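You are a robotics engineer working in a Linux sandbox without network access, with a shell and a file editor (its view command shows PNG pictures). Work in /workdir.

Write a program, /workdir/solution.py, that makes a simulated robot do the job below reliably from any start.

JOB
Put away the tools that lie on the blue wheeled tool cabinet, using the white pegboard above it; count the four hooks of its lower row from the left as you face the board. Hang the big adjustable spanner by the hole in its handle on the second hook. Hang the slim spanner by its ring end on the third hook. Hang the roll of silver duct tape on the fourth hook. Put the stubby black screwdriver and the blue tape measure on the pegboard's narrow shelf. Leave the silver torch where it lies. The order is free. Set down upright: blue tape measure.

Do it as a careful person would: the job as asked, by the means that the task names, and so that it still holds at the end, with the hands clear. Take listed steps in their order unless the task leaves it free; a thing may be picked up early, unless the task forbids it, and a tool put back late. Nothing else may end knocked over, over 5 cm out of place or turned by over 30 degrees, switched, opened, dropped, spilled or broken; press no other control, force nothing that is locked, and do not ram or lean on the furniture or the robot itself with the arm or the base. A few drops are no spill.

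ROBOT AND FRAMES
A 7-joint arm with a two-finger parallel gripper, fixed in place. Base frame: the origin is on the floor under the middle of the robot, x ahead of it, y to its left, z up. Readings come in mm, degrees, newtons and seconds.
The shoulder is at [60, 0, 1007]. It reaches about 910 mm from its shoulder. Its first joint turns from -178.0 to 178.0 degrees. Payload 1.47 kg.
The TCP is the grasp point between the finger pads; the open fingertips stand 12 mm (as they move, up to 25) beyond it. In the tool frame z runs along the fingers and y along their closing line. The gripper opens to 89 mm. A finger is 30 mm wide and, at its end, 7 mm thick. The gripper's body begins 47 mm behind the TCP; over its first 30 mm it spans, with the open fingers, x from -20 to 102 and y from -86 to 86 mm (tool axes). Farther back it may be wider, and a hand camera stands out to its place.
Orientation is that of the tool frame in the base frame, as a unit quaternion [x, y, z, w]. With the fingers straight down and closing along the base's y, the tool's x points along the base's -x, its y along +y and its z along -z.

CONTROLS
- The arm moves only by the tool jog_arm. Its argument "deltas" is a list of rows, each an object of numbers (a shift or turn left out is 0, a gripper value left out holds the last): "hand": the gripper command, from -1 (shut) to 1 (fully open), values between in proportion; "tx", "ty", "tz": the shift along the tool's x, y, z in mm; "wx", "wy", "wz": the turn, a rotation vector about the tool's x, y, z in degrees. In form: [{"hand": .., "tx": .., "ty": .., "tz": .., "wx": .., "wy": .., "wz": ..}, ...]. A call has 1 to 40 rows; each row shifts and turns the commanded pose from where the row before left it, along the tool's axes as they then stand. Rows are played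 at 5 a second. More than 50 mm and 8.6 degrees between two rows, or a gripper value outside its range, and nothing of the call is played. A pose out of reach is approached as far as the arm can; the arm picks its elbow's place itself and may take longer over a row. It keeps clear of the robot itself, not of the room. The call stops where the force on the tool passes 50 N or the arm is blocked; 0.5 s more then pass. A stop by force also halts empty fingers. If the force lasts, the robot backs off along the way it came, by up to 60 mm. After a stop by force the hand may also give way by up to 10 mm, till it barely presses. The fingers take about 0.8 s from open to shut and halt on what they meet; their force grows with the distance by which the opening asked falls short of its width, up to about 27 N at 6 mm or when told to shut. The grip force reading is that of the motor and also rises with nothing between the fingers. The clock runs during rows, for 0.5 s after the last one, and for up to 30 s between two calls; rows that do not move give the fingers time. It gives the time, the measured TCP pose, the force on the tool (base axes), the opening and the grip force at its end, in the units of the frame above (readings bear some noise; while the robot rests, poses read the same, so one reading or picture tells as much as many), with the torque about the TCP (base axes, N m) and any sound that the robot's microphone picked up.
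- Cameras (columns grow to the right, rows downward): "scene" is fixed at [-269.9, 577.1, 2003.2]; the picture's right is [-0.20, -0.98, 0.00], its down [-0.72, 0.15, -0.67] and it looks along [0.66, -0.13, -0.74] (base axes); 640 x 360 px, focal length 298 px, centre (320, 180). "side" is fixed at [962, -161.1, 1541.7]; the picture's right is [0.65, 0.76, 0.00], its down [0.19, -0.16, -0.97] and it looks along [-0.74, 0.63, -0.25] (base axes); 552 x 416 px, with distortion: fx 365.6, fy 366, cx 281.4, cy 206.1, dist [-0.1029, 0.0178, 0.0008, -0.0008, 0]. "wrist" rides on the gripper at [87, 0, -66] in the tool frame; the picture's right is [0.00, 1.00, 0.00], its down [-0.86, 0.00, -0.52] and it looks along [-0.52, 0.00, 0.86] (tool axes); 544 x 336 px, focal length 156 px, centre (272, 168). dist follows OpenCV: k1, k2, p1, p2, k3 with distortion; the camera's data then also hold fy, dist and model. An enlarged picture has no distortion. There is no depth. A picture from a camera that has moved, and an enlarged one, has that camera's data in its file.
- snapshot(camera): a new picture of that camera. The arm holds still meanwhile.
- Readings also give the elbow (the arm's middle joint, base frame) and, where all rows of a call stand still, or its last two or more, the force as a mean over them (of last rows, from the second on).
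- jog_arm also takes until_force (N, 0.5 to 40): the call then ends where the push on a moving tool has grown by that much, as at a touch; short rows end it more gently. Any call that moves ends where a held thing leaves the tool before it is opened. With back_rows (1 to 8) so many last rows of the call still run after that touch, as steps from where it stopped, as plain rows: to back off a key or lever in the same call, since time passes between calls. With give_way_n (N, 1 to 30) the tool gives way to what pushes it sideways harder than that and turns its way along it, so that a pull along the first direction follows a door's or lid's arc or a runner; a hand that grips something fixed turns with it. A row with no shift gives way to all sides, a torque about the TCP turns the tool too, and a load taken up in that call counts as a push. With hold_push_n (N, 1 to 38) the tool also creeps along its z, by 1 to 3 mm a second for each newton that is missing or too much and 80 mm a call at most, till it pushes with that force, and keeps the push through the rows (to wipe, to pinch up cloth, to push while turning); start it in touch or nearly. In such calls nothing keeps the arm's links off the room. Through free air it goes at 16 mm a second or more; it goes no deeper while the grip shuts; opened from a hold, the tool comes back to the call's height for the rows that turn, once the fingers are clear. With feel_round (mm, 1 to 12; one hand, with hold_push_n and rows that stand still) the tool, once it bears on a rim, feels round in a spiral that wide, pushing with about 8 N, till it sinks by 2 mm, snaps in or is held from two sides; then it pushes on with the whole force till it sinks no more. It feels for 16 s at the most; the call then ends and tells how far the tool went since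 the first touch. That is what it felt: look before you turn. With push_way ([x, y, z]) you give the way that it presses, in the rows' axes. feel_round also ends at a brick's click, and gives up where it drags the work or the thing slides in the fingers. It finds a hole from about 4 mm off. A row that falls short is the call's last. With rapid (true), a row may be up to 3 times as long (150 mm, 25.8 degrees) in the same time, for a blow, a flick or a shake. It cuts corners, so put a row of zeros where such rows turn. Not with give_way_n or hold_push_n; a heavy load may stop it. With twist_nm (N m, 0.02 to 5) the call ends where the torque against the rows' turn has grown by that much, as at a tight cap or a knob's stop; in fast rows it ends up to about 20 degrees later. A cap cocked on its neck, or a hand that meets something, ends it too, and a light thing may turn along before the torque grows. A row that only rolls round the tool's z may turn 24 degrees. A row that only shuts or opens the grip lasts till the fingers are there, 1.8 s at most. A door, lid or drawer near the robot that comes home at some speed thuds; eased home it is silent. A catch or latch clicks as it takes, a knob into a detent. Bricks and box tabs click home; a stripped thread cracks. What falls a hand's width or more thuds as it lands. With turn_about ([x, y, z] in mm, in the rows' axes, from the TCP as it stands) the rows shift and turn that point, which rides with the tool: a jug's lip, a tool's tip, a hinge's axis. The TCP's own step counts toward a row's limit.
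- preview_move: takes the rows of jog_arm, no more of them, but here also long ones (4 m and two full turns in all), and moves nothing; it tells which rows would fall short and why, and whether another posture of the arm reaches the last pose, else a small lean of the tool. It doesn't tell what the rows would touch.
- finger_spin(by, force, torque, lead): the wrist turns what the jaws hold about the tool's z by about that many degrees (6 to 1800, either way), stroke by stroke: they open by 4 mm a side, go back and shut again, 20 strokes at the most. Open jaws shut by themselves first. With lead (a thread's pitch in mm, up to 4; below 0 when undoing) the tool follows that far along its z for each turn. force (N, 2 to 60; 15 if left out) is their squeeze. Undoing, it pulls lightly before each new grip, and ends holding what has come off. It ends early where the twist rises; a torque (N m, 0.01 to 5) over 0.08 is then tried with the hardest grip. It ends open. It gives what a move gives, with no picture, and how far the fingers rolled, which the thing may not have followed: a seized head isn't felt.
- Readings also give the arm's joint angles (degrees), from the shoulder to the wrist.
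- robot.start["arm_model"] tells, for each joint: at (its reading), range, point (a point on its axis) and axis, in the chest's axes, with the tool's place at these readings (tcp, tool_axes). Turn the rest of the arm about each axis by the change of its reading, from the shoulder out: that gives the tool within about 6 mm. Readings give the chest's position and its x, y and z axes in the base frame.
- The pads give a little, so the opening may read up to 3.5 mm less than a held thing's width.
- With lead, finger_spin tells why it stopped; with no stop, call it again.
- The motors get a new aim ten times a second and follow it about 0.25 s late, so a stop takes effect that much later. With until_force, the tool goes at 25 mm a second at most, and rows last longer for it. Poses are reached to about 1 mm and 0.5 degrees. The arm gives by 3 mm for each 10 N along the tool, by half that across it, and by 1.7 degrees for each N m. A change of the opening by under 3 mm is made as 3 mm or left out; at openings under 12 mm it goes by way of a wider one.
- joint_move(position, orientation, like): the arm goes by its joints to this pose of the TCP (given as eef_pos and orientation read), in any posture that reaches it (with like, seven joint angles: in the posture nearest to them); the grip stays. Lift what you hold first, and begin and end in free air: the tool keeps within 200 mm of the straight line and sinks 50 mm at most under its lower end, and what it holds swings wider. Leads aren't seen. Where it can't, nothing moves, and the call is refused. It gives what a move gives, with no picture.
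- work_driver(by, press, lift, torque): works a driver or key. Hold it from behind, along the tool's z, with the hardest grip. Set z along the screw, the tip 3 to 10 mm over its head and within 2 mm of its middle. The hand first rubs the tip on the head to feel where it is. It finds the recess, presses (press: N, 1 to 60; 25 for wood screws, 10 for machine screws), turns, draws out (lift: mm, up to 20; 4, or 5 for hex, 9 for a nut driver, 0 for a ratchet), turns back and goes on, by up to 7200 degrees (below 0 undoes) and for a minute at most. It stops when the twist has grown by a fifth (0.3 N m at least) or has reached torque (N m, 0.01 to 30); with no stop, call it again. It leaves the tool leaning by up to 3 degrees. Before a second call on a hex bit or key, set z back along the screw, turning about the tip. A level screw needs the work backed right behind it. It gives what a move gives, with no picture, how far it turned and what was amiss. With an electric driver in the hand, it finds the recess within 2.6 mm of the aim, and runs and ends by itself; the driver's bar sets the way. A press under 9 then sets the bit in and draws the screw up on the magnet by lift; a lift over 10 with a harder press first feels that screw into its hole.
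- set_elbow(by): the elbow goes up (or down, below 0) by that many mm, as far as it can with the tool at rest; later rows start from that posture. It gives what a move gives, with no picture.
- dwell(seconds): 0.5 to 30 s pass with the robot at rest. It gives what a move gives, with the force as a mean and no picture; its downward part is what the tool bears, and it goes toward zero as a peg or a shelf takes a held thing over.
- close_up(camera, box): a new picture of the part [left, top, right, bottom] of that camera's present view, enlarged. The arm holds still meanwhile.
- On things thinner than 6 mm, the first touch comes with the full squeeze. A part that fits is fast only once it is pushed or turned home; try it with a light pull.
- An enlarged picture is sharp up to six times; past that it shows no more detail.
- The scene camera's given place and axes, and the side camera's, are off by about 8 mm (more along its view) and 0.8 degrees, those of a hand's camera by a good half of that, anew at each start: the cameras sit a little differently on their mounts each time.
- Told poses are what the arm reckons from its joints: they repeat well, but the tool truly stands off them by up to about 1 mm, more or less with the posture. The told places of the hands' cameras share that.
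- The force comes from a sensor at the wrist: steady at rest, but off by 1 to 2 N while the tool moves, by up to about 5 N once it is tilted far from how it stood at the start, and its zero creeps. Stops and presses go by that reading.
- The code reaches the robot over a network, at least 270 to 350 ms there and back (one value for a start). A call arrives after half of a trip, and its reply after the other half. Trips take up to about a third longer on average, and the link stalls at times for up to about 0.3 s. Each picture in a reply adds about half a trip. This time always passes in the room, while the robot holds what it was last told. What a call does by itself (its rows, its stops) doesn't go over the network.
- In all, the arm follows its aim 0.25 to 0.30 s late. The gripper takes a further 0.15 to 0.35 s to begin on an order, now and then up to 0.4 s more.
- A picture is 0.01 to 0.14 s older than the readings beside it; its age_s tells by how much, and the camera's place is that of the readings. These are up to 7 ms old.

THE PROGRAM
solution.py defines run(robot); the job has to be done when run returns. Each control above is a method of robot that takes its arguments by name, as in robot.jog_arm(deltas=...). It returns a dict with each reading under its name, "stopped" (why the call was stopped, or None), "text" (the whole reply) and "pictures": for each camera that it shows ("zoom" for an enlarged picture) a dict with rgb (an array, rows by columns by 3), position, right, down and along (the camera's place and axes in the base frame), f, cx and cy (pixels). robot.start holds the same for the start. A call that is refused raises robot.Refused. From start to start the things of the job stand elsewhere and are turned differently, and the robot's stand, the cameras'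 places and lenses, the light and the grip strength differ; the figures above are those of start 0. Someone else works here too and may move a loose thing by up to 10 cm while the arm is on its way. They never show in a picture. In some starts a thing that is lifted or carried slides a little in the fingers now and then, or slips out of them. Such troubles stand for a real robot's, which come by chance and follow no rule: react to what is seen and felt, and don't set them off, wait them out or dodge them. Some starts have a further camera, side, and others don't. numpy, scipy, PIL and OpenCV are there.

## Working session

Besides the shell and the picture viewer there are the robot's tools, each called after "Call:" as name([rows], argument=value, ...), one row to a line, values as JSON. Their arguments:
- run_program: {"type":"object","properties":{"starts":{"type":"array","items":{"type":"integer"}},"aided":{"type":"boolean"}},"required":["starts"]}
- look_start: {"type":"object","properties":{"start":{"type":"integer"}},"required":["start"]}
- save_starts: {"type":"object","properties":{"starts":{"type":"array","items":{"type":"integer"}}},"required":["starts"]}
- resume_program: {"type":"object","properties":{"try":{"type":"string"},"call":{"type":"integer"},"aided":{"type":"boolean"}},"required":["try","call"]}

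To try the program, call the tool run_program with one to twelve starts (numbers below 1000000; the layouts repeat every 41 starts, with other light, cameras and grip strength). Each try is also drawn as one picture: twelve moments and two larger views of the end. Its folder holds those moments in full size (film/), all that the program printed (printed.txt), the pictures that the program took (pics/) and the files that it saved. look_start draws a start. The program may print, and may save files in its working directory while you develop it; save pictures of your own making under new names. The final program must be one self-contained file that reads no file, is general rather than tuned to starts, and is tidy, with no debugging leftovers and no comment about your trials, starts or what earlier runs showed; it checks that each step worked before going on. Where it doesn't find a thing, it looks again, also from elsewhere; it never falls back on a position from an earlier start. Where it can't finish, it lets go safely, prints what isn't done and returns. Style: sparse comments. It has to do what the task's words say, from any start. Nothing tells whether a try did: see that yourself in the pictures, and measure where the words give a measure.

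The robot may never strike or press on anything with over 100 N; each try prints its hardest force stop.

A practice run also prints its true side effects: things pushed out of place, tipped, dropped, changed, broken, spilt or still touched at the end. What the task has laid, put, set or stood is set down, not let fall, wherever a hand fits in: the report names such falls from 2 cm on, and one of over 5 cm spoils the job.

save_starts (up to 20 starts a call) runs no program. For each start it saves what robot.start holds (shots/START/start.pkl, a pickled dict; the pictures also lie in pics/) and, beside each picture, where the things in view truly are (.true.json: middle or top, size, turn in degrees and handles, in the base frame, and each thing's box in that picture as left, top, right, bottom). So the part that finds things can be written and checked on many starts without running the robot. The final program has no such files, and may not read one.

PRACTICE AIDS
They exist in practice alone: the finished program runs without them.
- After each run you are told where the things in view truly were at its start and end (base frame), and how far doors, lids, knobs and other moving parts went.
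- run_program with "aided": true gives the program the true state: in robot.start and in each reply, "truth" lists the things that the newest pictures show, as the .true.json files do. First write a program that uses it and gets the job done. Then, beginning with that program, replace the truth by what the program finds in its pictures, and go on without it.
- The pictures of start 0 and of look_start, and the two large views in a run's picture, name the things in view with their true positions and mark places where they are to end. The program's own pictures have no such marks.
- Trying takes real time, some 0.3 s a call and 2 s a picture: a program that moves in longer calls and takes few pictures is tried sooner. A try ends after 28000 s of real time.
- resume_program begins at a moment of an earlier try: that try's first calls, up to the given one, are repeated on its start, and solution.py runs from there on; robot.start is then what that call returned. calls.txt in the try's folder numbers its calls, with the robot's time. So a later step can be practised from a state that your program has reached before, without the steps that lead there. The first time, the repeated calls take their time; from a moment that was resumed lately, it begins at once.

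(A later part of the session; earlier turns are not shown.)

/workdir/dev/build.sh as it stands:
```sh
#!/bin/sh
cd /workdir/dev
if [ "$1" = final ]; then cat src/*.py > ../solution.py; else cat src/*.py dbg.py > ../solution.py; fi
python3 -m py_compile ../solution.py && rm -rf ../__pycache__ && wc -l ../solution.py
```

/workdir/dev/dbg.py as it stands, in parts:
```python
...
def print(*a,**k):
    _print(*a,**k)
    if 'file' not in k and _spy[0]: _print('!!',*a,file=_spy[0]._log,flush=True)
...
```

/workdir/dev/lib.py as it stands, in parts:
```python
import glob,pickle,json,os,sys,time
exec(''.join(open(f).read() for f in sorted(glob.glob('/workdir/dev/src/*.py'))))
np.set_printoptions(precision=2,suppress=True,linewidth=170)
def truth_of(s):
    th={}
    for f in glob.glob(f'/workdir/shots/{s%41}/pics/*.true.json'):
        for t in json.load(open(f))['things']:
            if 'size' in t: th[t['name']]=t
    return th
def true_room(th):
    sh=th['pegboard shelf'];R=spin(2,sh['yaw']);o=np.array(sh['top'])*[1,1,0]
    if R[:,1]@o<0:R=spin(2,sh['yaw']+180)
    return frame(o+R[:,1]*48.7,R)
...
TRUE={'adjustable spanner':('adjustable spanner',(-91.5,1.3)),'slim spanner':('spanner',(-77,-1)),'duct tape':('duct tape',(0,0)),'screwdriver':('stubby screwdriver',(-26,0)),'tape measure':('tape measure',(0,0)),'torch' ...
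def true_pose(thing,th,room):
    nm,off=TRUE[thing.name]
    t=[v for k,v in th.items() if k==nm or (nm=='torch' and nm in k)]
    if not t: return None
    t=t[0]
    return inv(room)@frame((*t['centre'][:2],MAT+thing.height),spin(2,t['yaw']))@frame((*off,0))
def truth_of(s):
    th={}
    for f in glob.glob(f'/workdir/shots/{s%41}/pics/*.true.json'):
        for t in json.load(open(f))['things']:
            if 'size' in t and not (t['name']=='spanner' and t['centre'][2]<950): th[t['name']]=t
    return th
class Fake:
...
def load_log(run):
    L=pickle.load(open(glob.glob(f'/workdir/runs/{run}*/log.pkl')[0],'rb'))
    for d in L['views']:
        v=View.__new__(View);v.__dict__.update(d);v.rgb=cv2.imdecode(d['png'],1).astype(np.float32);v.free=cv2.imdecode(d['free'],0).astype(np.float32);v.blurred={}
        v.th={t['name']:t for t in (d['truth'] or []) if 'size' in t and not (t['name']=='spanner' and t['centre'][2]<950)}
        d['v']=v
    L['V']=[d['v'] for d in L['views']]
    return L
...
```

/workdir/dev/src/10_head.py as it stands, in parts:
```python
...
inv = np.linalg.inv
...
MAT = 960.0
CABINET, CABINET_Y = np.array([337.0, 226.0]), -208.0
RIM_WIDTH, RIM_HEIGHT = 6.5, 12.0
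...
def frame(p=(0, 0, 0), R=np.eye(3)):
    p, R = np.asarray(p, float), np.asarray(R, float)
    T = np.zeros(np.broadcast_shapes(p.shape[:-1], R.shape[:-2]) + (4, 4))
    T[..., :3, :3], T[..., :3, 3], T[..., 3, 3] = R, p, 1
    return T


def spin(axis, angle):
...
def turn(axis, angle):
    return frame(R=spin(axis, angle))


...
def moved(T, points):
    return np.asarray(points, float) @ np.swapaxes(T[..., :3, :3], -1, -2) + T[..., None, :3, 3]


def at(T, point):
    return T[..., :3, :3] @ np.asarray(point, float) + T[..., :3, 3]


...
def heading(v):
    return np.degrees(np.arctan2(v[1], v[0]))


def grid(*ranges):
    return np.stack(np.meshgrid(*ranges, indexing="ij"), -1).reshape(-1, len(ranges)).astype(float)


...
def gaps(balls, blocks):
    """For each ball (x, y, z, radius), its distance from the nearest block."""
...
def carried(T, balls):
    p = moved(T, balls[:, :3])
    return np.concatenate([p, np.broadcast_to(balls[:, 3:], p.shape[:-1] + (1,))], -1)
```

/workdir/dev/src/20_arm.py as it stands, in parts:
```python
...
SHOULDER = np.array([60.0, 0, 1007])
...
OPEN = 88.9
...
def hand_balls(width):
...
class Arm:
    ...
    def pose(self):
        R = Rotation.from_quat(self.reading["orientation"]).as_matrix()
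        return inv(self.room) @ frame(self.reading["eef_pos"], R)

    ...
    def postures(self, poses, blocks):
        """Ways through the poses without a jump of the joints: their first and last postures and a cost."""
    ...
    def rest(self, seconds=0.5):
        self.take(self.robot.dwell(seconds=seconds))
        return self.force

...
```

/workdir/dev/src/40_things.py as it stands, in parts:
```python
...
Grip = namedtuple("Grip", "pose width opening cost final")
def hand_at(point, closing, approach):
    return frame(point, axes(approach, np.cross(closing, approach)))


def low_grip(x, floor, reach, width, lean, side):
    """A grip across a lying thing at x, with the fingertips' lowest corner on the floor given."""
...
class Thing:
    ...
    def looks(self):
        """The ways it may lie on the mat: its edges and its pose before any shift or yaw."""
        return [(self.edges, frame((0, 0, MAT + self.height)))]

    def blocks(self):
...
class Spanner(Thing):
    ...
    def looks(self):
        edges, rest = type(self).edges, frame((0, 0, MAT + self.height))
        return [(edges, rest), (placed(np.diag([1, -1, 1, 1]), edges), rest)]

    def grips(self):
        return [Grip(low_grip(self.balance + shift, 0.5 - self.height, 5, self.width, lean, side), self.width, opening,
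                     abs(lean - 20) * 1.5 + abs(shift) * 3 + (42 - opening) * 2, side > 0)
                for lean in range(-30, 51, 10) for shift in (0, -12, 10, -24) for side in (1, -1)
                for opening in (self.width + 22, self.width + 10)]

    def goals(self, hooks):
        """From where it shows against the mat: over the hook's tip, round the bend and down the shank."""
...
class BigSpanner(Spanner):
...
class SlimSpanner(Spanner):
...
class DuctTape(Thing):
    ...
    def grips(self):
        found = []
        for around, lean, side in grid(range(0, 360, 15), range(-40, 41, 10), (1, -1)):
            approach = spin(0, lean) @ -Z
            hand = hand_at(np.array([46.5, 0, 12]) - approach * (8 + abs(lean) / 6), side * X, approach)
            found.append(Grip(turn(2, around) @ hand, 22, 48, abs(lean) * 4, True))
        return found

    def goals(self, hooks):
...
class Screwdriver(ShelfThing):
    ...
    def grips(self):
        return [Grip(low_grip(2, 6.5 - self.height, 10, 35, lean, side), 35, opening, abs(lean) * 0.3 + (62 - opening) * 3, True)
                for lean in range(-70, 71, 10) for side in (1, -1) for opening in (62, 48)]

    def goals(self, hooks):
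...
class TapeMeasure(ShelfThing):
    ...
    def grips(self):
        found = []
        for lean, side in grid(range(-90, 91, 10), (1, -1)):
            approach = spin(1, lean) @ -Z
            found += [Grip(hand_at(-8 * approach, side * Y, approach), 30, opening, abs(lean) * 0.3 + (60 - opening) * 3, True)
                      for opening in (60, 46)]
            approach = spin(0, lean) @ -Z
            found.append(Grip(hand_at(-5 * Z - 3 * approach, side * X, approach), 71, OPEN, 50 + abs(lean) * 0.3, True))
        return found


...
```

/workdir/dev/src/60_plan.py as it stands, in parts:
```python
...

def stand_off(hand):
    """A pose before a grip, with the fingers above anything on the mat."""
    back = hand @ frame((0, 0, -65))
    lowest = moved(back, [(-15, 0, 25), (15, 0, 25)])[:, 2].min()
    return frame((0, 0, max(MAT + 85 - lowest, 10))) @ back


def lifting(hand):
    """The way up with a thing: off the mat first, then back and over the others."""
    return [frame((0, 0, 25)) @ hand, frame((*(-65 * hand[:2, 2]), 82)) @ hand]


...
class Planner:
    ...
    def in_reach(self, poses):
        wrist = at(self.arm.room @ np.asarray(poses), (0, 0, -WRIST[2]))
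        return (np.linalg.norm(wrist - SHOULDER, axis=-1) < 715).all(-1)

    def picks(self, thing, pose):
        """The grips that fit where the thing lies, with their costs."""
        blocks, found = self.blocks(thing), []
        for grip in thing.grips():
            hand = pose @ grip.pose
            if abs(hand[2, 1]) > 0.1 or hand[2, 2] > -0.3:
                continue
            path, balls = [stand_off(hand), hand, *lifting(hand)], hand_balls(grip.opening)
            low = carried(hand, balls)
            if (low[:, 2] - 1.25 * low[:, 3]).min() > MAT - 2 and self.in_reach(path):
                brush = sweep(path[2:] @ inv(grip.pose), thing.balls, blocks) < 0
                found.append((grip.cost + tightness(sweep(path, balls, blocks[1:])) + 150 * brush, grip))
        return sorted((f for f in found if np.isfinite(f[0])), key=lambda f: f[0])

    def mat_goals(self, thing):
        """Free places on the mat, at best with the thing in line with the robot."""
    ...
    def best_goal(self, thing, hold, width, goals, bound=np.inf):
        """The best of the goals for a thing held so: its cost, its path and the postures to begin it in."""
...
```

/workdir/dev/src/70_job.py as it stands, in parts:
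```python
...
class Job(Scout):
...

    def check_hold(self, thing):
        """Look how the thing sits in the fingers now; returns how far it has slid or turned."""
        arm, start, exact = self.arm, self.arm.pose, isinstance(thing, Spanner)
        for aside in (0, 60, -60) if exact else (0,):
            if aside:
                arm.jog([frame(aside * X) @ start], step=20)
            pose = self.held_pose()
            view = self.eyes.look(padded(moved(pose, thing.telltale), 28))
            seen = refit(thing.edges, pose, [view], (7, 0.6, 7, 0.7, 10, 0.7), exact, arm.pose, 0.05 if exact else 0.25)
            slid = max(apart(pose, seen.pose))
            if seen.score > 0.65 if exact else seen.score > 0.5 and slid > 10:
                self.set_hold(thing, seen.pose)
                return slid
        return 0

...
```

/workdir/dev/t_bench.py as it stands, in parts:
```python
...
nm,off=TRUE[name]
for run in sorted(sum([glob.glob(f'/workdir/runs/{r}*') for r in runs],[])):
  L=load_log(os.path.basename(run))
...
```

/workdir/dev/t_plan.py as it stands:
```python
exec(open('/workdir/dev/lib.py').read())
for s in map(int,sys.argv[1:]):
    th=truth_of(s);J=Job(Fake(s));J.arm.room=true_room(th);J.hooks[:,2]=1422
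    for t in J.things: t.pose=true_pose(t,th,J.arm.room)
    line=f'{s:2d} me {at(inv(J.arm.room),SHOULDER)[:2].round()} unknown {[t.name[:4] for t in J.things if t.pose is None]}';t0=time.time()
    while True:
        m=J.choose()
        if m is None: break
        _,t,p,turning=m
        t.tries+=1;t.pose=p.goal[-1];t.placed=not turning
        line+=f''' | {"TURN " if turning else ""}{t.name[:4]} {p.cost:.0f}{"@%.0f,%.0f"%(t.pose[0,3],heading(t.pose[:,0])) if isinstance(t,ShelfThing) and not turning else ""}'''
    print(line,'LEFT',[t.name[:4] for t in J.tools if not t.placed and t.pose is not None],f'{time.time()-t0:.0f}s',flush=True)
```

View /workdir/shots/23/pics/000_scene.png

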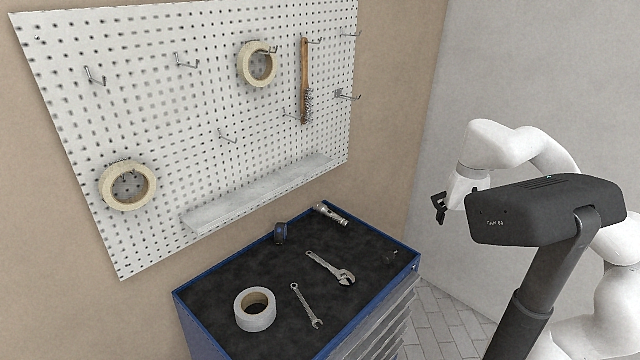

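```bash
cd /workdir/dev; cat > t_tmp.py <<'E'
exec(open('/workdir/dev/lib.py').read())
s=23
th=truth_of(s);J=Job(Fake(s));J.arm.room=true_room(th);J.hooks[:,2]=1422
for t in J.things: t.pose=true_pose(t,th,J.arm.room)
t=J.things[4]
for o in J.things:
    if o is not t: o.pose=None
bl=J.blocks(t)
for c,g in J.picks(t,t.pose):
    hand=t.pose@g.pose
    print(c,hand[:3,2],hand[:3,0],g.opening,J.best_goal(t,g.pose,g.width,t.goals(J.hooks))[0],J.best_goal(t,g.pose,g.width,J.mat_goals(t))[0])
for g in t.grips():
    hand=t.pose@g.pose
    if abs(hand[2,1])>0.1 or hand[2,2]>-0.3: continue
    path=[stand_off(hand),hand,*lifting(hand)]
    if not J.in_reach(path): continue
    b=hand_balls(g.opening);low=carried(hand,b)
    G=np.array([[gaps(carried(T,b),[k]).min() for k in bl[1:]] for T in path])
    print(hand[:3,2],hand[:3,0],g.opening,'low',((low[:,2]-1.25*low[:,3]).min()-MAT).round(),G.min(1).round(),G.argmin(1)+1)
print(np.array(bl)[:12])
E
python3 t_tmp.py
```

```text
[-0.59  0.73 -0.34] [ 0.22 -0.27 -0.94] 88.9 low -60.0 [ 49. -24.  -4.  50.] [1 1 1 7]
[-0.59  0.73 -0.34] [-0.22  0.27  0.94] 88.9 low -5.0 [13.  3.  4. 10.] [9 5 6 9]
[-0.55  0.67 -0.5 ] [ 0.31 -0.39 -0.87] 88.9 low -38.0 [42. -7.  3. 41.] [9 1 6 9]
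[-0.55  0.67 -0.5 ] [-0.31  0.39  0.87] 88.9 low 11.0 [-2.  3.  3. -3.] [9 6 6 9]
[-0.48  0.6  -0.64] [ 0.4  -0.5  -0.77] 88.9 low -16.0 [27.  2.  2. 27.] [9 6 6 9]
[-0.48  0.6  -0.64] [-0.4   0.5   0.77] 88.9 low 12.0 [-7.  2.  2. -7.] [8 6 6 8]
[-0.4   0.5  -0.77] [ 0.48 -0.6  -0.64] 88.9 low 7.0 [ 9.  1.  1. 10.] [9 6 6 9]
[-0.4   0.5  -0.77] [-0.48  0.6   0.64] 88.9 low 13.0 [-7. -8. -8. -6.] [8 7 7 8]
[-0.31  0.39 -0.87] [ 0.55 -0.67 -0.5 ] 88.9 low 14.0 [-16.   1.   1. -16.] [9 6 6 9]
[-0.31  0.39 -0.87] [-0.55  0.67  0.5 ] 88.9 low 14.0 [-16. -21. -24. -16.] [9 7 7 9]
[ 0.6   0.48 -0.64] [0.5  0.4  0.77] 60 low 14.0 [ -7.   6.   6. -15.] [8 6 6 8]
[ 0.6   0.48 -0.64] [0.5  0.4  0.77] 46 low 13.0 [ -7.  10.  10. -15.] [8 6 6 8]
[ 0.6   0.48 -0.64] [-0.5  -0.4  -0.77] 60 low -8.0 [20.  6.  6. 16.] [9 6 6 9]
[ 0.6   0.48 -0.64] [-0.5  -0.4  -0.77] 46 low -8.0 [20. 10. 10. 16.] [9 6 6 9]
[ 0.67  0.55 -0.5 ] [0.39 0.31 0.87] 60 low 15.0 [ -2.   6.   6. -11.] [8 6 6 8]
[ 0.67  0.55 -0.5 ] [0.39 0.31 0.87] 46 low 13.0 [ -2.  10.  10. -11.] [8 6 6 8]
[ 0.67  0.55 -0.5 ] [-0.39 -0.31 -0.87] 60 low -31.0 [38.  0.  6. 30.] [7 1 6 9]
[ 0.67  0.55 -0.5 ] [-0.39 -0.31 -0.87] 46 low -31.0 [39.  0. 10. 30.] [9 1 6 9]
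[ 0.73  0.59 -0.34] [0.27 0.22 0.94] 60 low 2.0 [ 8.  7.  7. -2.] [9 6 6 9]
[ 0.73  0.59 -0.34] [0.27 0.22 0.94] 46 low 2.0 [ 8. 10. 11. -2.] [9 5 6 9]
[ 0.73  0.59 -0.34] [-0.27 -0.22 -0.94] 60 low -53.0 [ 45. -22.   3.  43.] [6 1 1 7]
[ 0.73  0.59 -0.34] [-0.27 -0.22 -0.94] 46 low -53.0 [ 49. -22.   3.  46.] [6 1 1 9]
[[   0.  -208.   480.   337.   226.   480.     0.     0. ]
 [  35.  -230.5  467.5  372.   248.5  467.5    0.     0. ]
 [-333.  -208.   486.     4.   226.   486.     0.     0. ]
 [   0.  -430.   486.   337.     4.   486.     0.     0. ]
 [ 333.  -208.   486.     4.   226.   486.     0.     0. ]
 [   0.    14.   486.   337.     4.   486.     0.     0. ]
 [   0.   259.  1500.  2000.   241.  1500.     0.     0. ]
 [   0.    50.  1459.   455.    50.   341.     0.     0. ]
 [   0.   -47.  1220.   268.    47.     1.     0.     0. ]
 [   0.   -93.5 1231.   268.     2.5   12.     0.     0. ]
 [   0.   -62.5 1656.   455.    62.5  144.     0.     0. ]
 [ 196.5  -37.5 1578.5   31.5   37.5  221.5    0.     0. ]]
```

```bash
cd /workdir/dev; cat > t_map.py <<'E'
exec(open('/workdir/dev/lib.py').read())
# best pick cost of one thing alone, over places and yaws
s=int(sys.argv[1]);k=int(sys.argv[2]);look=int(sys.argv[3])
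th=truth_of(s);J=Job(Fake(s));J.arm.room=true_room(th);J.hooks[:,2]=1422
t=J.things[k];rest=t.looks()[look][1]
print(t.name,at(inv(J.arm.room),SHOULDER))
yaws=range(0,360 if k in(0,1,5) else 180,int(sys.argv[4]))
print(' '*12,*[f'{y:4d}' for y in yaws])
for x,y in eval(sys.argv[5]):
    row=[]
    for yaw in yaws:
        T=frame((x,y,0),spin(2,yaw))@rest@frame(-t.middle*(1,1,0))
        if (np.abs(moved(inv(J.cabinet)@T,t.edges[:,:3])[:,:2])>CABINET-RIM_WIDTH).any(): row.append('   .');continue
        t.pose=T;best=np.inf;bl=J.blocks(t)
        for c,g in J.picks(t,T):
            if c>best: break
            h=T@g.pose;f,_,st=J.arm.postures([stand_off(h),h,lifting(h)[1]],bl)
            if len(f): best=min(best,c+st.min())
        row.append(f'{best:4.0f}')
    print(f'{x:5d} {y:5d} ',*row,flush=True)
E
P="[(x,y) for x in (-290,-150,54,200) for y in (-12,-27,-45,-70)]"
python3 t_map.py 23 4 0 10 "$P"
python3 - <<'E'
def sub(p,a,b):
    p='/workdir/dev/src/'+p;s=open(p).read();assert s.count(a)==1,(p,a,s.count(a));open(p,'w').write(s.replace(a,b))
sub('40_things.py','''            found += [Grip(hand_at(-8 * approach, side * Y, approach), 30, opening, abs(lean) * 0.3 + (60 - opening) * 3, True)
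                      for opening in (60, 46)]
            approach = spin(0, lean) @ -Z
            found.append(Grip(hand_at(-5 * Z - 3 * approach, side * X, approach), 71, OPEN, 50 + abs(lean) * 0.3, True))
''','''            found += [Grip(hand_at(up * Z - 8 * approach, side * Y, approach), 30, opening,
                           abs(lean) * 0.3 + (60 - opening) * 3 + 2 * up, True) for opening in (60, 46) for up in (0, 11)]
            approach = spin(0, lean) @ -Z
            found += [Grip(hand_at(-5 * Z - back * approach, side * X, approach), 71, OPEN, 40 + abs(lean) * 0.3 + 3 * back, True)
                      for back in (3, 13)]
''')
sub('60_plan.py','''    back = hand @ frame((0, 0, -65))
''','''    back = hand @ frame((0, 0, -65 - 0.6 * under_shelf(hand)))
''')
sub('60_plan.py','''frame((*(-65 * hand[:2, 2]), 82)) @ hand]''','''frame((*(-65 * hand[:2, 2] - (0, under_shelf(hand))), 82)) @ hand]''')
sub('60_plan.py','''def stand_off(hand):''','''def under_shelf(hand):
    return np.clip(hand[1, 3] + 110, 0, 70)


def stand_off(hand):''')
E
python3 t_map.py 23 4 0 10 "$P"
```

```text
tape measure [ 142.13 -783.38 1007.  ]
                0   10   20   30   40   50   60   70   80   90  100  110  120  130  140  150  160  170
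 -290   -12   inf  inf  inf    .    .    .    .    .    .    .    .    .    .    .    .    .    .    .
 -290   -27   inf  inf  inf  inf  inf  inf  inf  inf  403  219  200  218  275  272  inf  inf  inf  inf
 -290   -45   415  inf  inf  inf  313  inf  inf  inf  252  174  143  141  206  160  208  inf  inf  inf
 -290   -70   351  377  374  397  236  188  214  inf  180  139  131  132  149  132  111  128  inf  inf
 -150   -12   190  208  320    .    .    .    .    .    .    .    .    .    .    .    .    .    .    .
 -150   -27   145  149  190  195  257  inf  148  115   91   86   93  123  119  171  inf  inf  inf  213
 -150   -45   130  132  157  149  159  202  120   97   85   79   81  101   90   87  152  255  183  150
 -150   -70   116  115  129  134  117  130   90   78   69   64   65   83   84   71   75  106  132  125
   54   -12   151  179  237    .    .    .    .    .    .    .    .    .    .    .    .    .    .    .
   54   -27   126  135  125  162  239  114   95   74   69   74   83   77   94  166  inf  317  193  142
   54   -45   114  125  110  113  103   83   75   62   61   67   74   62   64   82  139  138  119  115
   54   -70   103  115   96   98   78   62   53   48   45   54   60   48   52   61   73  102  104  100
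  200   -12   155  160  237    .    .    .    .    .    .    .    .    .    .    .    .    .    .    .
  200   -27   131  118  126  163  226  108   76   71   77   76   71   78  106  141  211  297  189  152
  200   -45   116  107  110  117   91   77   63   60   67   68   61   62   74   82  113  132  115  124
  200   -70   106   95   97   80   65   55   48   45   54   54   46   49   56   67   87  104  100  109
tape measure [ 142.13 -783.38 1007.  ]
                0   10   20   30   40   50   60   70   80   90  100  110  120  130  140  150  160  170
 -290   -12   380  319  318    .    .    .    .    .    .    .    .    .    .    .    .    .    .    .
 -290   -27   342  287  274  300  253  263  352  inf  297  195  173  166  176  216  276  327  inf  inf
 -290   -45   293  259  236  228  249  191  217  326  226  152  138  137  147  148  145  168  306  418
 -290   -70   248  227  223  220  193  179  162  210  170  132  123  119  111  112  103  119  155  308
 -150   -12   145  165  202    .    .    .    .    .    .    .    .    .    .    .    .    .    .    .
 -150   -27   133  144  180  182  174  206  148  115   89   87   93  115  130  143  194  221  192  154
 -150   -45   125  127  145  158  133  146  120   86   78   74   80  101  101   82   89  104  160  147
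 -150   -70   115  115  125  132  114  121   95   75   67   64   65   79   85   67   73   84  114  124
   54   -12   142  149  159    .    .    .    .    .    .    .    .    .    .    .    .    .    .    .
   54   -27   120  127  123  129  136   91   79   71   69   74   81   77   96  132  184  178  154  132
   54   -45   108  117  104  107   95   83   63   58   54   61   68   58   77   68   83  101  114  109
   54   -70   103  113   96   96   73   57   50   47   45   54   57   46   48   54   65   79  101   98
  200   -12   138  151  159    .    .    .    .    .    .    .    .    .    .    .    .    .    .    .
  200   -27   123  114  121  129  118   81   75   72   78   76   72   76   99  141  193  169  153  141
  200   -45   112  102  105   91   76   63   59   55   65   63   55   59   65   74   89  117  110  118
  200   -70   104   94   96   74   60   50   45   44   55   54   45   47   51   62   75   94   98  109
```

```bash
cd /workdir/dev; P="[(x,y) for x in (-290,-100,290) for y in (-20,-60,-120,-400)]"
(python3 t_map.py 23 5 0 30 "$P"; python3 t_map.py 23 4 1 30 "$P"; python3 t_map.py 26 2 0 180 "[(x,y) for x in (-268,-100,268) for y in (-50,-120,-365)]") > /tmp/a.txt &
P="[(x,y) for x in (-290,-220,0,290) for y in (-20,-60,-120,-400)]"
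python3 t_map.py 23 0 0 30 "$P"; wait; cat /tmp/a.txt
```

```text
adjustable spanner [ 142.13 -783.38 1007.  ]
                0   30   60   90  120  150  180  210  240  270  300  330
 -290   -20     .    .    .    .    .    .    .    .    .    .    .    .
 -290   -60     .    .    .    .    .    .    .    .    .    .    .    .
 -290  -120     .    .    .  inf    .    .    .    .    .  146    .    .
 -290  -400     .    .    .    .    .    .    .    .    .    .    .    .
 -220   -20   inf    .    .    .    .    .    .    .    .    .    .    .
 -220   -60   inf  inf    .    .    .    .    .  inf    .    .    .  176
 -220  -120   inf  inf  inf  164  216  223    .  inf  143   66   61   67
 -220  -400     .    .    .    .    .    .    .    .    .    .    .    .
    0   -20   inf    .    .    .    .    .  inf    .    .    .    .    .
    0   -60   inf  inf    .    .    .    .  inf  inf    .    .    .  157
    0  -120   inf  238  116  119  113  175  inf  107   37   38   35   49
    0  -400     .    .    .    .    .    .  175    .    .    .    .    .
  290   -20     .    .    .    .    .    .    .    .    .    .    .    .
  290   -60     .    .    .    .    .    .    .    .    .    .    .    .
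  290  -120     .    .    .  169    .    .    .    .    .   75    .    .
  290  -400     .    .    .    .    .    .    .    .    .    .    .    .
screwdriver [ 142.13 -783.38 1007.  ]
                0   30   60   90  120  150  180  210  240  270  300  330
 -290   -20     .    .    .    .    .  inf    .  inf    .    .    .    .
 -290   -60     .    .  inf  211  102  112    .  inf  inf  271  inf    .
 -290  -120     .    .  inf  176   76   70    .  inf  inf  191  299    .
 -290  -400     .    .    .    .    .    .    .  106    .    .    .    .
 -100   -20   inf  inf    .    .    .  inf  inf  inf    .    .    .  inf
 -100   -60   inf  inf   77   55   55   88  inf  inf  104   71   89  211
 -100  -120   inf  inf   54   40   38   47  inf  inf   62   49   62   56
 -100  -400   inf    .    .    .    .    .  inf   93    .    .    .  116
  290   -20     .  inf    .    .    .    .    .    .    .    .    .  inf
  290   -60     .   87   61  148  284    .    .    .  283  164   97  inf
  290  -120     .   46   47  135  269    .    .    .  206  143   68   84
  290  -400     .    .    .    .    .    .    .    .    .    .    .   93
tape measure [ 142.13 -783.38 1007.  ]
                0   30   60   90  120  150
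 -290   -20     .    .    .    .    .    .
 -290   -60   inf    .    .  inf    .    .
 -290  -120   inf    .    .  inf    .    .
 -290  -400     .    .    .    .    .    .
 -100   -20     .    .    .    .    .    .
 -100   -60   141  152  198  inf  inf  inf
 -100  -120   127  130  130  inf  inf  inf
 -100  -400     .    .    .    .    .    .
  290   -20     .    .    .    .    .    .
  290   -60   inf  inf  inf  inf  inf  inf
  290  -120   inf  inf  292  inf  inf  inf
  290  -400     .    .    .    .    .    .
duct tape [ 150.  -815.7 1007. ]
                0
 -268   -50   inf
 -268  -120   221
 -268  -365    31
 -100   -50   220
 -100  -120   145
 -100  -365    10
  268   -50   205
  268  -120   119
  268  -365     8
```

```bash
cd /workdir/dev; cat > slides.py <<'E'
exec(open('/workdir/dev/lib.py').read())
# true moves on the mat, and true places in the hand, from aided runs
for run in sorted(sum([glob.glob(f'/workdir/runs/{r}*') for r in sys.argv[1].split(',')],[])):
  if not os.path.exists(run+'/log.pkl'): continue
  L=load_log(os.path.basename(run));last={};held={}
  for v in L['V']:
    for name,(nm,off) in TRUE.items():
        t=v.th.get(nm)
        if not t: continue
        c=at(inv(v.room),t['centre'])
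        mine=v.where[0]==name
        if mine and v.where[1].startswith('check_hold') and name in held:
            d=at(inv(v.tool),c)-held[name]
            if np.linalg.norm(d)>3: print(os.path.basename(run),v.id,name,'SLID in tool axes',d.round(1),'tilt',t['tilt'],'w',v.width)
            last.pop(name,None)
        elif c[2]<1005:
            if mine and 'pick' in v.where[1] and 'confirm' not in v.where[1]: held[name]=at(inv(v.tool),c)*(1,0,1)
            if name in last and np.linalg.norm(np.subtract(t['centre'],last[name][0]))>8:
                print(os.path.basename(run),v.id,name,'MOVED',(v.room[:3,:3].T@np.subtract(t['centre'],last[name][0])).round(),'turn',t['yaw']-last[name][1],'tilt',t['tilt'],'to',c.round(),v.where[0][:5],v.where[1][:40])
            last[name]=(t['centre'],t['yaw'])
E
python3 slides.py 014,015,016
cat > t_tmp.py <<'E'
exec(open('/workdir/dev/lib.py').read())
for s in range(40):
    th=truth_of(s);R=true_room(th);line=f'{s:2d} {at(inv(R),SHOULDER)[:2].round()}'
    for t in (BigSpanner(),SlimSpanner(),Screwdriver(),TapeMeasure(),DuctTape()):
        T=true_pose(t,th,R)
        if T is not None: c=at(T,t.middle);line+=f' | {t.name[:4]} {c[0]:4.0f} {c[1]:4.0f} {heading(T[:,0]):4.0f}'
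    print(line)
E
python3 t_tmp.py
```

```text
015_start2 18 screwdriver MOVED [-181.  -67.   -1.] turn 289.0 tilt 0 to [ -50. -237.  976.] screw close_look<confirm<pick<put_away
016_start1 39 duct tape SLID in tool axes [-2.1 45.5 -0.1] tilt 90 w 22.3
016_start1 41 adjustable spanner MOVED [-119.  -19.    0.] turn 10.0 tilt 0 to [ -68. -296.  968.] adjus close_look<confirm<pick<put_away
016_start1 41 slim spanner MOVED [-28. -14.   0.] turn -18.0 tilt 1 to [-106. -333.  964.] adjus close_look<confirm<pick<put_away
016_start3 22 duct tape MOVED [ 40. -66.   0.] turn -2.0 tilt 0 to [-234. -137.  984.] duct  close_look<confirm<pick<put_away
016_start3 31 duct tape SLID in tool axes [-1.3 45.5  1.2] tilt 90 w 22.3
016_start4 20 tape measure MOVED [-14. -28.   0.] turn 5.0 tilt 1 to [ -79. -125.  993.] tape  mat_views<survey<recover
016_start4 33 duct tape SLID in tool axes [  2.8 -46.4   0. ] tilt 90 w 21.8
016_start4 39 adjustable spanner SLID in tool axes [-4.2 -2.1  1.4] tilt 16 w 20.7
016_start4 43 slim spanner MOVED [ 46. -22.   0.] turn 2.0 tilt 1 to [ -29. -282.  964.] slim  close_look<pick<put_away
016_start5 26 duct tape SLID in tool axes [ -0.4 -44.7   0.7] tilt 90 w 22.4
 0 [ 192. -783.] | adju   44 -259  -90 | slim  -75 -278  136 | scre  194 -347  -21 | tape   44  -83  -83 | duct -230 -342   92
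 1 [ 192. -834.] | adju   53 -260  -90 | slim  -72 -327  130 | scre  157  -92  -95 | tape   18  -36   28 | duct -269 -290  177
 2 [  92. -733.] | adju   31 -260  -90 | slim  -85 -325  123 | scre  132 -166 -116 | tape  -45  -39  164 | duct -272 -206   99
 3 [ -92. -733.] | adju   37 -330   99 | slim  -91 -300  -66 | scre  190 -354  -85 | tape   70  -38  164 | duct -273  -70   -6
 4 [ 107. -733.] | adju   33 -260  -90 | slim  -76 -248  -84 | scre  106 -243 -107 | tape  -61  -89    1 | duct -224 -250  -39
 5 [ -92. -733.] | adju   34 -259  -90 | slim  -66 -269  111 | scre  251 -330  -86 | tape -293  -41 -177 | duct -260 -245  130
 6 [  50. -816.] | adju   29 -260  -90 | slim  -89 -335  107 | scre  134 -204  168 | tape -195 -166 -177 | duct -235 -361  -98
 7 [ 150. -716.] | adju   61 -306   78 | slim  -51 -259  -90 | scre  216 -366  -63 | tape   59  -86   17 | duct -165 -206   12
 8 [ 142. -783.] | adju   56 -292  103 | slim -100 -274  -56 | scre  207 -378  -54 | tape   15 -113  -18 | duct -268 -102 -179
 9 [ 150. -716.] | adju   40 -260  -90 | slim  -83 -285  -90 | scre  247 -357  -78 | tape -113  -82  -73 | duct -266 -113  150
10 [  50. -716.] | adju   48 -320   89 | slim  -91 -317 -135 | scre  276 -348   81 | tape -259  -50   -4 | duct -245 -170   80
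11 [   7. -733.] | adju   93 -299 -170 | slim  -88 -322 -102 | scre  243 -314   -7 | tape -198 -125 -157 | duct -264 -231  -77
12 [  50. -816.] | adju   54 -260  -90 | slim  -69 -285  -90 | scre  226 -347   87 | tape   44 -118  -42 | duct -215 -308  120
13 [ 293. -733.] | adju   28 -260  -90 | slim  -77 -252 -130 | scre  220 -366  -98 | tape -290 -141  156 | duct -229 -322  -85
14 [ 150. -816.] | adju   45 -257 -112 | slim  -91 -285  -90 | scre  175 -401   19 | tape  -58  -62  167 | duct -271 -301   29
15 [ 150. -766.] | adju   38 -260  -90 | slim  -96 -266  -85 | scre  231 -373  -70 | tape -135  -84  163 | duct -237 -238    3
16 [ -42. -783.] | adju   24 -260  -90 | slim  -99 -285  -90 | scre  156 -237   78 | tape   16  -86  109 | duct -230 -269 -166
17 [ 142. -783.] | adju   32 -260  -90 | slim  -90 -285  -90 | scre  141 -132   35 | tape -254 -157  169 | duct -225 -305  122
18 [ 208. -733.] | adju   72 -233  -90 | slim  -55 -306 -120 | scre  254 -244 -140 | tape  -26 -187    2 | duct -221  -54  -71
19 [ 107. -783.] | adju   72 -236  -90 | slim  -65 -286  -34 | scre  198 -319   27 | tape -171 -109  -19 | duct -256 -258   87
20 [  42. -783.] | adju   18 -330   76 | slim  -97 -284  -90 | scre   24 -144  154 | tape -248 -296  154 | duct -273  -81 -160
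21 [ 208. -733.] | adju   39 -296   54 | slim  -91 -285  -90 | scre  295 -357  -59 | tape -150  -78  -68 | duct -272 -337  -83
22 [  -7. -733.] | adju   72 -242  -90 | slim  -50 -267  -90 | scre  181 -228    2 | tape -115  -47 -124 | duct -170 -291  155
23 [ 142. -783.] | adju   72 -233  -90 | slim  -83 -286 -107 | scre  254 -367    0 | tape   57  -32 -141 | duct -204 -216  -11
24 [ 142. -783.] | adju   48 -260  -90 | slim  -78 -265  -54 | scre  204 -347 -174 | tape   32  -38  -92 | duct -186  -62   63
25 [  50. -816.] | adju   72 -236  -90 | slim  -57 -331  128 | scre  260 -388   28 | tape   -9  -67 -119 | duct -252 -141   60
26 [ 150. -816.] | adju   27 -260  -90 | slim  -82 -273  118 | scre  146 -262   72 | tape -206 -340  130 | duct -268 -187  104
27 [ 150. -716.] | adju   15 -290  -74 | slim  -93 -294  106 | scre  179 -360   24 | tape -291 -107   22 | duct -239 -374   16
28 [ 243. -783.] | adju   29 -260  -90 | slim  -90 -252 -126 | scre  156 -341   32 | tape    7 -100 -109 | duct -243 -293  171
29 [ 150. -816.] | adju   72 -234  -90 | slim  -51 -259  -90 | scre  224 -226 -139 | tape  -54 -122   20 | duct -173 -296  168
30 [  42. -783.] | adju   30 -324   85 | slim  -86 -284  -90 | scre  184 -376   42 | tape   -0  -58 -119 | duct -215 -370   22
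31 [ 208. -733.] | adju   72 -233  -90 | slim  -51 -258  -90 | scre  287 -251   34 | tape   -8 -100  -21 | duct -239 -141   52
32 [ 208. -733.] | adju   37 -259  -90 | slim  -69 -331  101 | scre  140 -142 -155 | tape -256 -186  146 | duct -272 -351  172
33 [  92. -733.] | adju   72 -238  -90 | slim  -39 -342  128 | scre  277 -238 -154 | tape  -48  -59  106 | duct -243 -316  -90
34 [   7. -733.] | adju   35 -260  -90 | slim  -77 -346   79 | scre  155 -246  117 | tape  -64  -29 -150 | duct -265 -131  158
35 [ 100. -716.] | adju   23 -260  -90 | slim -106 -345   48 | scre  108  -97  102 | tape  -19  -42    1 | duct -253 -131   14
36 [ 142. -783.] | adju   48 -329   34 | slim  -76 -285  -90 | scre  265 -335 -162 | tape  102  -71   95 | duct -105 -111   12
37 [ 107. -733.] | adju   48 -325  145 | slim -110 -311  -81 | scre  122 -190   -4 | tape -143 -178  -36 | duct -270 -367 -165
38 [  92. -733.] | adju   55 -260  -90 | slim  -80 -339  116 | scre  168 -380  -39 | tape -226 -267  -66 | duct -253  -88  -40
39 [  92. -733.] | adju   29 -260  -90 | slim  -93 -285  -90 | scre  182 -355  134 | tape    4  -76  140 | duct -221 -363 -104
```

```bash
cd /workdir/dev; python3 - <<'E'
def sub(p,a,b):
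    p='/workdir/dev/src/'+p;s=open(p).read();assert s.count(a)==1,(p,a,s.count(a));open(p,'w').write(s.replace(a,b))
sub('40_things.py','''        return [Grip(low_grip(2, 6.5 - self.height, 10, 35, lean, side), 35, opening, abs(lean) * 0.3 + (62 - opening) * 3, True)
                for lean in range(-70, 71, 10) for side in (1, -1) for opening in (62, 48)]
''','''        square = [Grip(low_grip(2, 6.5 - self.height, 10, 35, lean, side), 35, opening, abs(lean) * 0.3 + (62 - opening) * 3, True)
                  for lean in range(-70, 71, 10) for side in (1, -1) for opening in (62, 48)]
        return square + [Grip(turn(0, roll) @ low_grip(2, -6.5, 6.5, 35, lean, side), 35, 47, 150 + abs(lean), False)
                         for roll, lean, side in grid((-18, 18), range(-30, 31, 15), (1, -1))]
''')
sub('60_plan.py','abs(hand[2, 1]) > 0.1','abs(hand[2, 1]) > 0.4')
E
sed -i 's/held\[name\]=at(inv(v.tool),c)\*(1,0,1)/held[name]=at(inv(v.tool),c)*(1,name=="duct tape",1)/' slides.py
P="[(x,y) for x in (-100,100,290) for y in (-20,-60,-90,-120)]"; python3 t_map.py 23 5 0 30 "$P"; python3 t_plan.py 23 34; ./build.sh
```

```text
screwdriver [ 142.13 -783.38 1007.  ]
                0   30   60   90  120  150  180  210  240  270  300  330
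 -100   -20   inf  inf    .    .    .  381  inf  inf    .    .    .  inf
 -100   -60   inf  285   77   55   55   88  inf  325  104   71   89  211
 -100   -90   307  225   64   47   52   60  299  243   74   59   65   77
 -100  -120   207  200   54   40   38   47  200  214   62   49   62   56
  100   -20   inf  376    .    .    .  371  inf  inf    .    .    .  inf
  100   -60   inf  103   49   55   46   92  inf  220   64   68   63  210
  100   -90   277   73   41   43   38   63  276   83   49   59   47   76
  100  -120   187   51   34   35   32   46  186   56   41   52   40   51
  290   -20     .  372    .    .    .    .    .    .    .    .    .  inf
  290   -60     .   87   61  148  256    .    .    .  283  164   97  240
  290   -90     .   59   53  141  247    .    .    .  242  151   77  135
  290  -120     .   46   47  135  239    .    .    .  206  143   68   84
23 me [ 142. -783.] unknown ['torc'] | scre 248@12,127 | tape 250@205,180 | duct 163 | adju 111 | slim 94 LEFT [] 9s
34 me [   7. -733.] unknown ['torc'] | scre 226@12,127 | tape 202@-205,180 | duct 186 | adju 69 | slim 80 LEFT [] 7s
1658 ../solution.py
```

Call:
run_program(starts=[23,6,7,8,11,13], aided=true)

```text
start 23: the program ran to its end; ended at 476 s after 206 calls; force stops 0; side effects: none; picture: runs/017_start23/film.png
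truly, at the start (base frame, mm): stubby screwdriver middle [436.0, 213.0, 976.0], turned -45.0 degrees; pegboard shelf top [479.0, 620.0, 1228.0], turned -45.0 degrees; tape measure middle [533.0, 597.0, 993.0], turned 174.0 degrees; adjustable spanner middle [387.0, 429.0, 968.0], turned -135.0 degrees; bottom second pegboard hook top [397.0, 700.0, 1423.0], turned -45.0 degrees; spanner middle [243.0, 505.0, 964.0], turned -152.0 degrees; bottom third pegboard hook top [559.0, 538.0, 1423.0], turned -45.0 degrees; duct tape middle [216.0, 646.0, 984.0], turned -56.0 degrees; bottom right pegboard hook top [734.0, 354.0, 1423.0], turned -45.0 degrees
truly, at the end (base frame, mm): stubby screwdriver middle [477.0, 628.0, 1244.0], turned 83.0 degrees; pegboard shelf top [479.0, 620.0, 1228.0], turned -45.0 degrees; tape measure middle [624.0, 476.0, 1261.0], turned 135.0 degrees; adjustable spanner middle [370.0, 675.0, 1330.0], turned -136.0 degrees; bottom second pegboard hook top [397.0, 700.0, 1423.0], turned -45.0 degrees; spanner middle [553.0, 533.0, 1341.0], turned -133.0 degrees; bottom third pegboard hook top [559.0, 538.0, 1423.0], turned -45.0 degrees; duct tape middle [733.0, 354.0, 1388.0], turned -45.0 degrees; bottom right pegboard hook top [734.0, 354.0, 1423.0], turned -45.0 degrees; wire brush middle [630.0, 502.0, 1497.0], turned 45.0 degrees; masking tape middle [505.0, 628.0, 1589.0], turned 124.0 degrees; torch middle [648.0, 408.0, 982.0], turned 45.0 degrees
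truly, parts that move: top tool cabinet drawer slides from 0 (shut) to 375 (open) mm: 0 at the start, 0 to 0 on the way, 0 at the end; second tool cabinet drawer slides from 0 (shut) to 375 (open) mm: 0 at the start, 0 to 0 on the way, 0 at the end; third tool cabinet drawer slides from 0 (shut) to 375 (open) mm: 0 at the start, 0 to 0 on the way, 0 at the end; fourth tool cabinet drawer slides from 0 (shut) to 375 (open) mm: 0 at the start, 0 to 0 on the way, 0 at the end
tape measure: it slipped out of the fingers
tape measure: it slipped out of the fingers
adjustable spanner: it is not between the fingers
All five tools are put away.

start 6: the program ran to its end; ended at 637 s after 247 calls; force stops 0; side effects: none; picture: runs/017_start6/film.png
truly, at the start (base frame, mm): stubby screwdriver middle [672.0, -81.0, 976.0], turned 78.0 degrees; pegboard shelf top [827.0, 50.0, 1228.0], turned -90.0 degrees; tape measure middle [716.0, 244.0, 993.0], turned 93.0 degrees; adjustable spanner middle [600.0, 23.0, 968.0], turned 180.0 degrees; bottom second pegboard hook top [826.0, 164.0, 1423.0], turned -90.0 degrees; spanner middle [551.0, 143.0, 964.0], turned 17.0 degrees; bottom third pegboard hook top [826.0, -64.0, 1423.0], turned -90.0 degrees; duct tape middle [515.0, 285.0, 984.0], turned 172.0 degrees; bottom right pegboard hook top [819.0, -318.0, 1423.0], turned -90.0 degrees; top tool cabinet drawer middle [569.0, 50.0, 872.0], slid to 0.0 (shut 0.0, open 375.0)
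truly, at the end (base frame, mm): stubby screwdriver middle [832.0, 54.0, 1244.0], turned 41.0 degrees; pegboard shelf top [827.0, 50.0, 1228.0], turned -90.0 degrees; tape measure middle [829.0, 255.0, 1261.0], turned 21.0 degrees; adjustable spanner middle [789.0, 165.0, 1330.0], turned 179.0 degrees; bottom second pegboard hook top [826.0, 164.0, 1423.0], turned -90.0 degrees; spanner middle [832.0, -65.0, 1341.0], turned -34.0 degrees; bottom third pegboard hook top [826.0, -64.0, 1423.0], turned -90.0 degrees; duct tape middle [822.0, -319.0, 1387.0], turned 89.0 degrees; bottom right pegboard hook top [819.0, -318.0, 1423.0], turned -90.0 degrees; wire brush middle [851.0, -140.0, 1497.0], turned 0.0 degrees; masking tape middle [852.0, 37.0, 1589.0], turned 79.0 degrees; torch middle [770.0, -177.0, 982.0], turned 0.0 degrees
truly, parts that move: top tool cabinet drawer slides from 0 (shut) to 375 (open) mm: 0 at the start, 0 to 0 on the way, 0 at the end; second tool cabinet drawer slides from 0 (shut) to 375 (open) mm: 0 at the start, 0 to 0 on the way, 0 at the end; third tool cabinet drawer slides from 0 (shut) to 375 (open) mm: 0 at the start, 0 to 0 on the way, 0 at the end; fourth tool cabinet drawer slides from 0 (shut) to 375 (open) mm: 0 at the start, 0 to 0 on the way, 0 at the end
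tape measure: no clear way for the arm
tape measure: no clear way for the arm
slim spanner: it binds on the hook
slim spanner: it binds on the hook
slim spanner: it slipped out of the fingers
All five tools are put away.

start 7: the program ran to its end; ended at 409 s after 166 calls; force stops 0; side effects: none; picture: runs/017_start7/film.png
truly, at the start (base frame, mm): stubby screwdriver middle [407.0, -68.0, 976.0], turned -153.0 degrees; pegboard shelf top [727.0, 150.0, 1228.0], turned -90.0 degrees; tape measure middle [683.0, 91.0, 993.0], turned -73.0 degrees; adjustable spanner middle [485.0, 84.0, 968.0], turned -12.0 degrees; bottom second pegboard hook top [726.0, 264.0, 1423.0], turned -90.0 degrees; spanner middle [506.0, 200.0, 964.0], turned 180.0 degrees; bottom third pegboard hook top [726.0, 36.0, 1423.0], turned -90.0 degrees; duct tape middle [570.0, 315.0, 984.0], turned -78.0 degrees; bottom right pegboard hook top [719.0, -218.0, 1423.0], turned -90.0 degrees; top tool cabinet drawer middle [454.0, 150.0, 872.0], slid to 15.3 (shut 0.0, open 375.0); torch middle [696.0, -120.0, 982.0], turned 0.0 degrees; wire brush middle [751.0, -41.0, 1497.0], turned 0.0 degrees
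truly, at the end (base frame, mm): stubby screwdriver middle [731.0, 148.0, 1244.0], turned -120.0 degrees; pegboard shelf top [727.0, 150.0, 1228.0], turned -90.0 degrees; tape measure middle [729.0, 356.0, 1261.0], turned -80.0 degrees; adjustable spanner middle [689.0, 267.0, 1330.0], turned 175.0 degrees; bottom second pegboard hook top [726.0, 264.0, 1423.0], turned -90.0 degrees; spanner middle [720.0, 35.0, 1341.0], turned -175.0 degrees; bottom third pegboard hook top [726.0, 36.0, 1423.0], turned -90.0 degrees; duct tape middle [722.0, -218.0, 1387.0], turned -91.0 degrees; bottom right pegboard hook top [719.0, -218.0, 1423.0], turned -90.0 degrees; wire brush middle [751.0, -41.0, 1497.0], turned 0.0 degrees; masking tape middle [752.0, 137.0, 1589.0], turned 79.0 degrees; torch middle [696.0, -120.0, 982.0], turned 0.0 degrees
truly, parts that move: top tool cabinet drawer slides from 0 (shut) to 375 (open) mm: 15.3 at the start, 15.3 to 15.3 on the way, 15.3 at the end; second tool cabinet drawer slides from 0 (shut) to 375 (open) mm: 0 at the start, 0 to 0 on the way, 0 at the end; third tool cabinet drawer slides from 0 (shut) to 375 (open) mm: 0 at the start, 0 to 0 on the way, 0 at the end; fourth tool cabinet drawer slides from 0 (shut) to 375 (open) mm: 0 at the start, 0 to 0 on the way, 0 at the end
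All five tools are put away.

start 8: the program ran to its end; ended at 461 s after 183 calls; force stops 0; side effects: none; picture: runs/017_start8/film.png
truly, at the start (base frame, mm): stubby screwdriver middle [392.0, 237.0, 976.0], turned -99.0 degrees; pegboard shelf top [479.0, 620.0, 1228.0], turned -45.0 degrees; tape measure middle [438.0, 563.0, 993.0], turned -63.0 degrees; adjustable spanner middle [356.0, 421.0, 968.0], turned 58.0 degrees; bottom second pegboard hook top [397.0, 700.0, 1423.0], turned -45.0 degrees; spanner middle [248.0, 521.0, 964.0], turned -101.0 degrees; bottom third pegboard hook top [559.0, 538.0, 1423.0], turned -45.0 degrees; duct tape middle [252.0, 772.0, 984.0], turned 136.0 degrees; bottom right pegboard hook top [734.0, 354.0, 1423.0], turned -45.0 degrees
truly, at the end (base frame, mm): stubby screwdriver middle [480.0, 621.0, 1244.0], turned -88.0 degrees; pegboard shelf top [479.0, 620.0, 1228.0], turned -45.0 degrees; tape measure middle [626.0, 477.0, 1261.0], turned -44.0 degrees; adjustable spanner middle [371.0, 675.0, 1330.0], turned -135.0 degrees; bottom second pegboard hook top [397.0, 700.0, 1423.0], turned -45.0 degrees; spanner middle [556.0, 535.0, 1341.0], turned -127.0 degrees; bottom third pegboard hook top [559.0, 538.0, 1423.0], turned -45.0 degrees; duct tape middle [736.0, 358.0, 1387.0], turned 121.0 degrees; bottom right pegboard hook top [734.0, 354.0, 1423.0], turned -45.0 degrees; wire brush middle [630.0, 502.0, 1497.0], turned 45.0 degrees; masking tape middle [505.0, 628.0, 1589.0], turned 124.0 degrees; torch middle [597.0, 421.0, 982.0], turned 45.0 degrees; top tool cabinet drawer middle [296.0, 438.0, 872.0], slid to 0.0 (shut 0.0, open 375.0)
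truly, parts that move: top tool cabinet drawer slides from 0 (shut) to 375 (open) mm: 0 at the start, 0 to 0 on the way, 0 at the end; second tool cabinet drawer slides from 0 (shut) to 375 (open) mm: 0 at the start, 0 to 0 on the way, 0 at the end; third tool cabinet drawer slides from 0 (shut) to 375 (open) mm: 0 at the start, 0 to 0 on the way, 0 at the end
adjustable spanner: it slipped out of the fingers
All five tools are put away.

start 11: the program ran to its end; ended at 618 s after 255 calls; force stops 0; side effects: none; picture: runs/017_start11/film.png
truly, at the start (base frame, mm): stubby screwdriver middle [187.0, -465.0, 976.0], turned -142.0 degrees; pegboard shelf top [549.0, -479.0, 1228.0], turned -135.0 degrees; tape measure middle [640.0, -289.0, 993.0], turned 68.0 degrees; adjustable spanner middle [317.0, -356.0, 968.0], turned 55.0 degrees; bottom second pegboard hook top [629.0, -397.0, 1423.0], turned -135.0 degrees; spanner middle [411.0, -215.0, 964.0], turned 123.0 degrees; bottom third pegboard hook top [468.0, -559.0, 1423.0], turned -135.0 degrees; duct tape middle [607.0, -163.0, 984.0], turned 148.0 degrees; bottom right pegboard hook top [283.0, -734.0, 1423.0], turned -135.0 degrees
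truly, at the end (base frame, mm): stubby screwdriver middle [555.0, -481.0, 1244.0], turned -8.0 degrees; pegboard shelf top [549.0, -479.0, 1228.0], turned -135.0 degrees; tape measure middle [696.0, -336.0, 1261.0], turned -125.0 degrees; adjustable spanner middle [604.0, -370.0, 1330.0], turned 135.0 degrees; bottom second pegboard hook top [629.0, -397.0, 1423.0], turned -135.0 degrees; spanner middle [463.0, -555.0, 1341.0], turned 160.0 degrees; bottom third pegboard hook top [468.0, -559.0, 1423.0], turned -135.0 degrees; duct tape middle [289.0, -739.0, 1387.0], turned 57.0 degrees; bottom right pegboard hook top [283.0, -734.0, 1423.0], turned -135.0 degrees; wire brush middle [432.0, -630.0, 1497.0], turned -45.0 degrees; masking tape middle [558.0, -505.0, 1589.0], turned 34.0 degrees; torch middle [341.0, -607.0, 982.0], turned -45.0 degrees
truly, parts that move: top tool cabinet drawer slides from 0 (shut) to 375 (open) mm: 0 at the start, 0 to 0 on the way, 0 at the end; second tool cabinet drawer slides from 0 (shut) to 375 (open) mm: 0 at the start, 0 to 0 on the way, 0 at the end; third tool cabinet drawer slides from 0 (shut) to 375 (open) mm: 0 at the start, 0 to 0 on the way, 0 at the end; fourth tool cabinet drawer slides from 0 (shut) to 375 (open) mm: 0 at the start, 0 to 0 on the way, 0 at the end
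duct tape: no clear way for the arm
adjustable spanner: the hand met something on its way down
slim spanner: it slipped out of the fingers
slim spanner: it slipped out of the fingers
slim spanner: it slipped out of the fingers
All five tools are put away.

start 13: the program ran to its end; ended at 491 s after 209 calls; force stops 0; side effects: none; picture: runs/017_start13/film.png
truly, at the start (base frame, mm): stubby screwdriver middle [265.0, 309.0, 976.0], turned -143.0 degrees; pegboard shelf top [337.0, 691.0, 1228.0], turned -45.0 degrees; tape measure middle [73.0, 832.0, 993.0], turned 111.0 degrees; adjustable spanner middle [195.0, 512.0, 968.0], turned -135.0 degrees; bottom second pegboard hook top [256.0, 771.0, 1423.0], turned -45.0 degrees; spanner middle [128.0, 600.0, 964.0], turned -175.0 degrees; bottom third pegboard hook top [417.0, 609.0, 1423.0], turned -45.0 degrees; duct tape middle [-18.0, 660.0, 984.0], turned -130.0 degrees; bottom right pegboard hook top [592.0, 425.0, 1423.0], turned -45.0 degrees
truly, at the end (base frame, mm): stubby screwdriver middle [339.0, 690.0, 1244.0], turned -87.0 degrees; pegboard shelf top [337.0, 691.0, 1228.0], turned -45.0 degrees; tape measure middle [484.0, 548.0, 1261.0], turned 45.0 degrees; adjustable spanner middle [229.0, 745.0, 1330.0], turned -134.0 degrees; bottom second pegboard hook top [256.0, 771.0, 1423.0], turned -45.0 degrees; spanner middle [415.0, 605.0, 1341.0], turned -107.0 degrees; bottom third pegboard hook top [417.0, 609.0, 1423.0], turned -45.0 degrees; duct tape middle [594.0, 428.0, 1387.0], turned 134.0 degrees; bottom right pegboard hook top [592.0, 425.0, 1423.0], turned -45.0 degrees; wire brush middle [489.0, 573.0, 1497.0], turned 45.0 degrees; masking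 tape middle [364.0, 699.0, 1589.0], turned 124.0 degrees; torch middle [457.0, 491.0, 982.0], turned 45.0 degrees
truly, parts that move: top tool cabinet drawer slides from 0 (shut) to 375 (open) mm: 0 at the start, 0 to 0 on the way, 0 at the end; second tool cabinet drawer slides from 0 (shut) to 375 (open) mm: 0 at the start, 0 to 0 on the way, 0 at the end; third tool cabinet drawer slides from 0 (shut) to 375 (open) mm: 0 at the start, 0 to 0 on the way, 0 at the end; fourth tool cabinet drawer slides from 0 (shut) to 375 (open) mm: 0 at the start, 0 to 0 on the way, 0 at the end
duct tape: it is not between the fingers
duct tape: no clear way for the arm
adjustable spanner: it slipped out of the fingers
slim spanner: it slipped out of the fingers
All five tools are put away.
```

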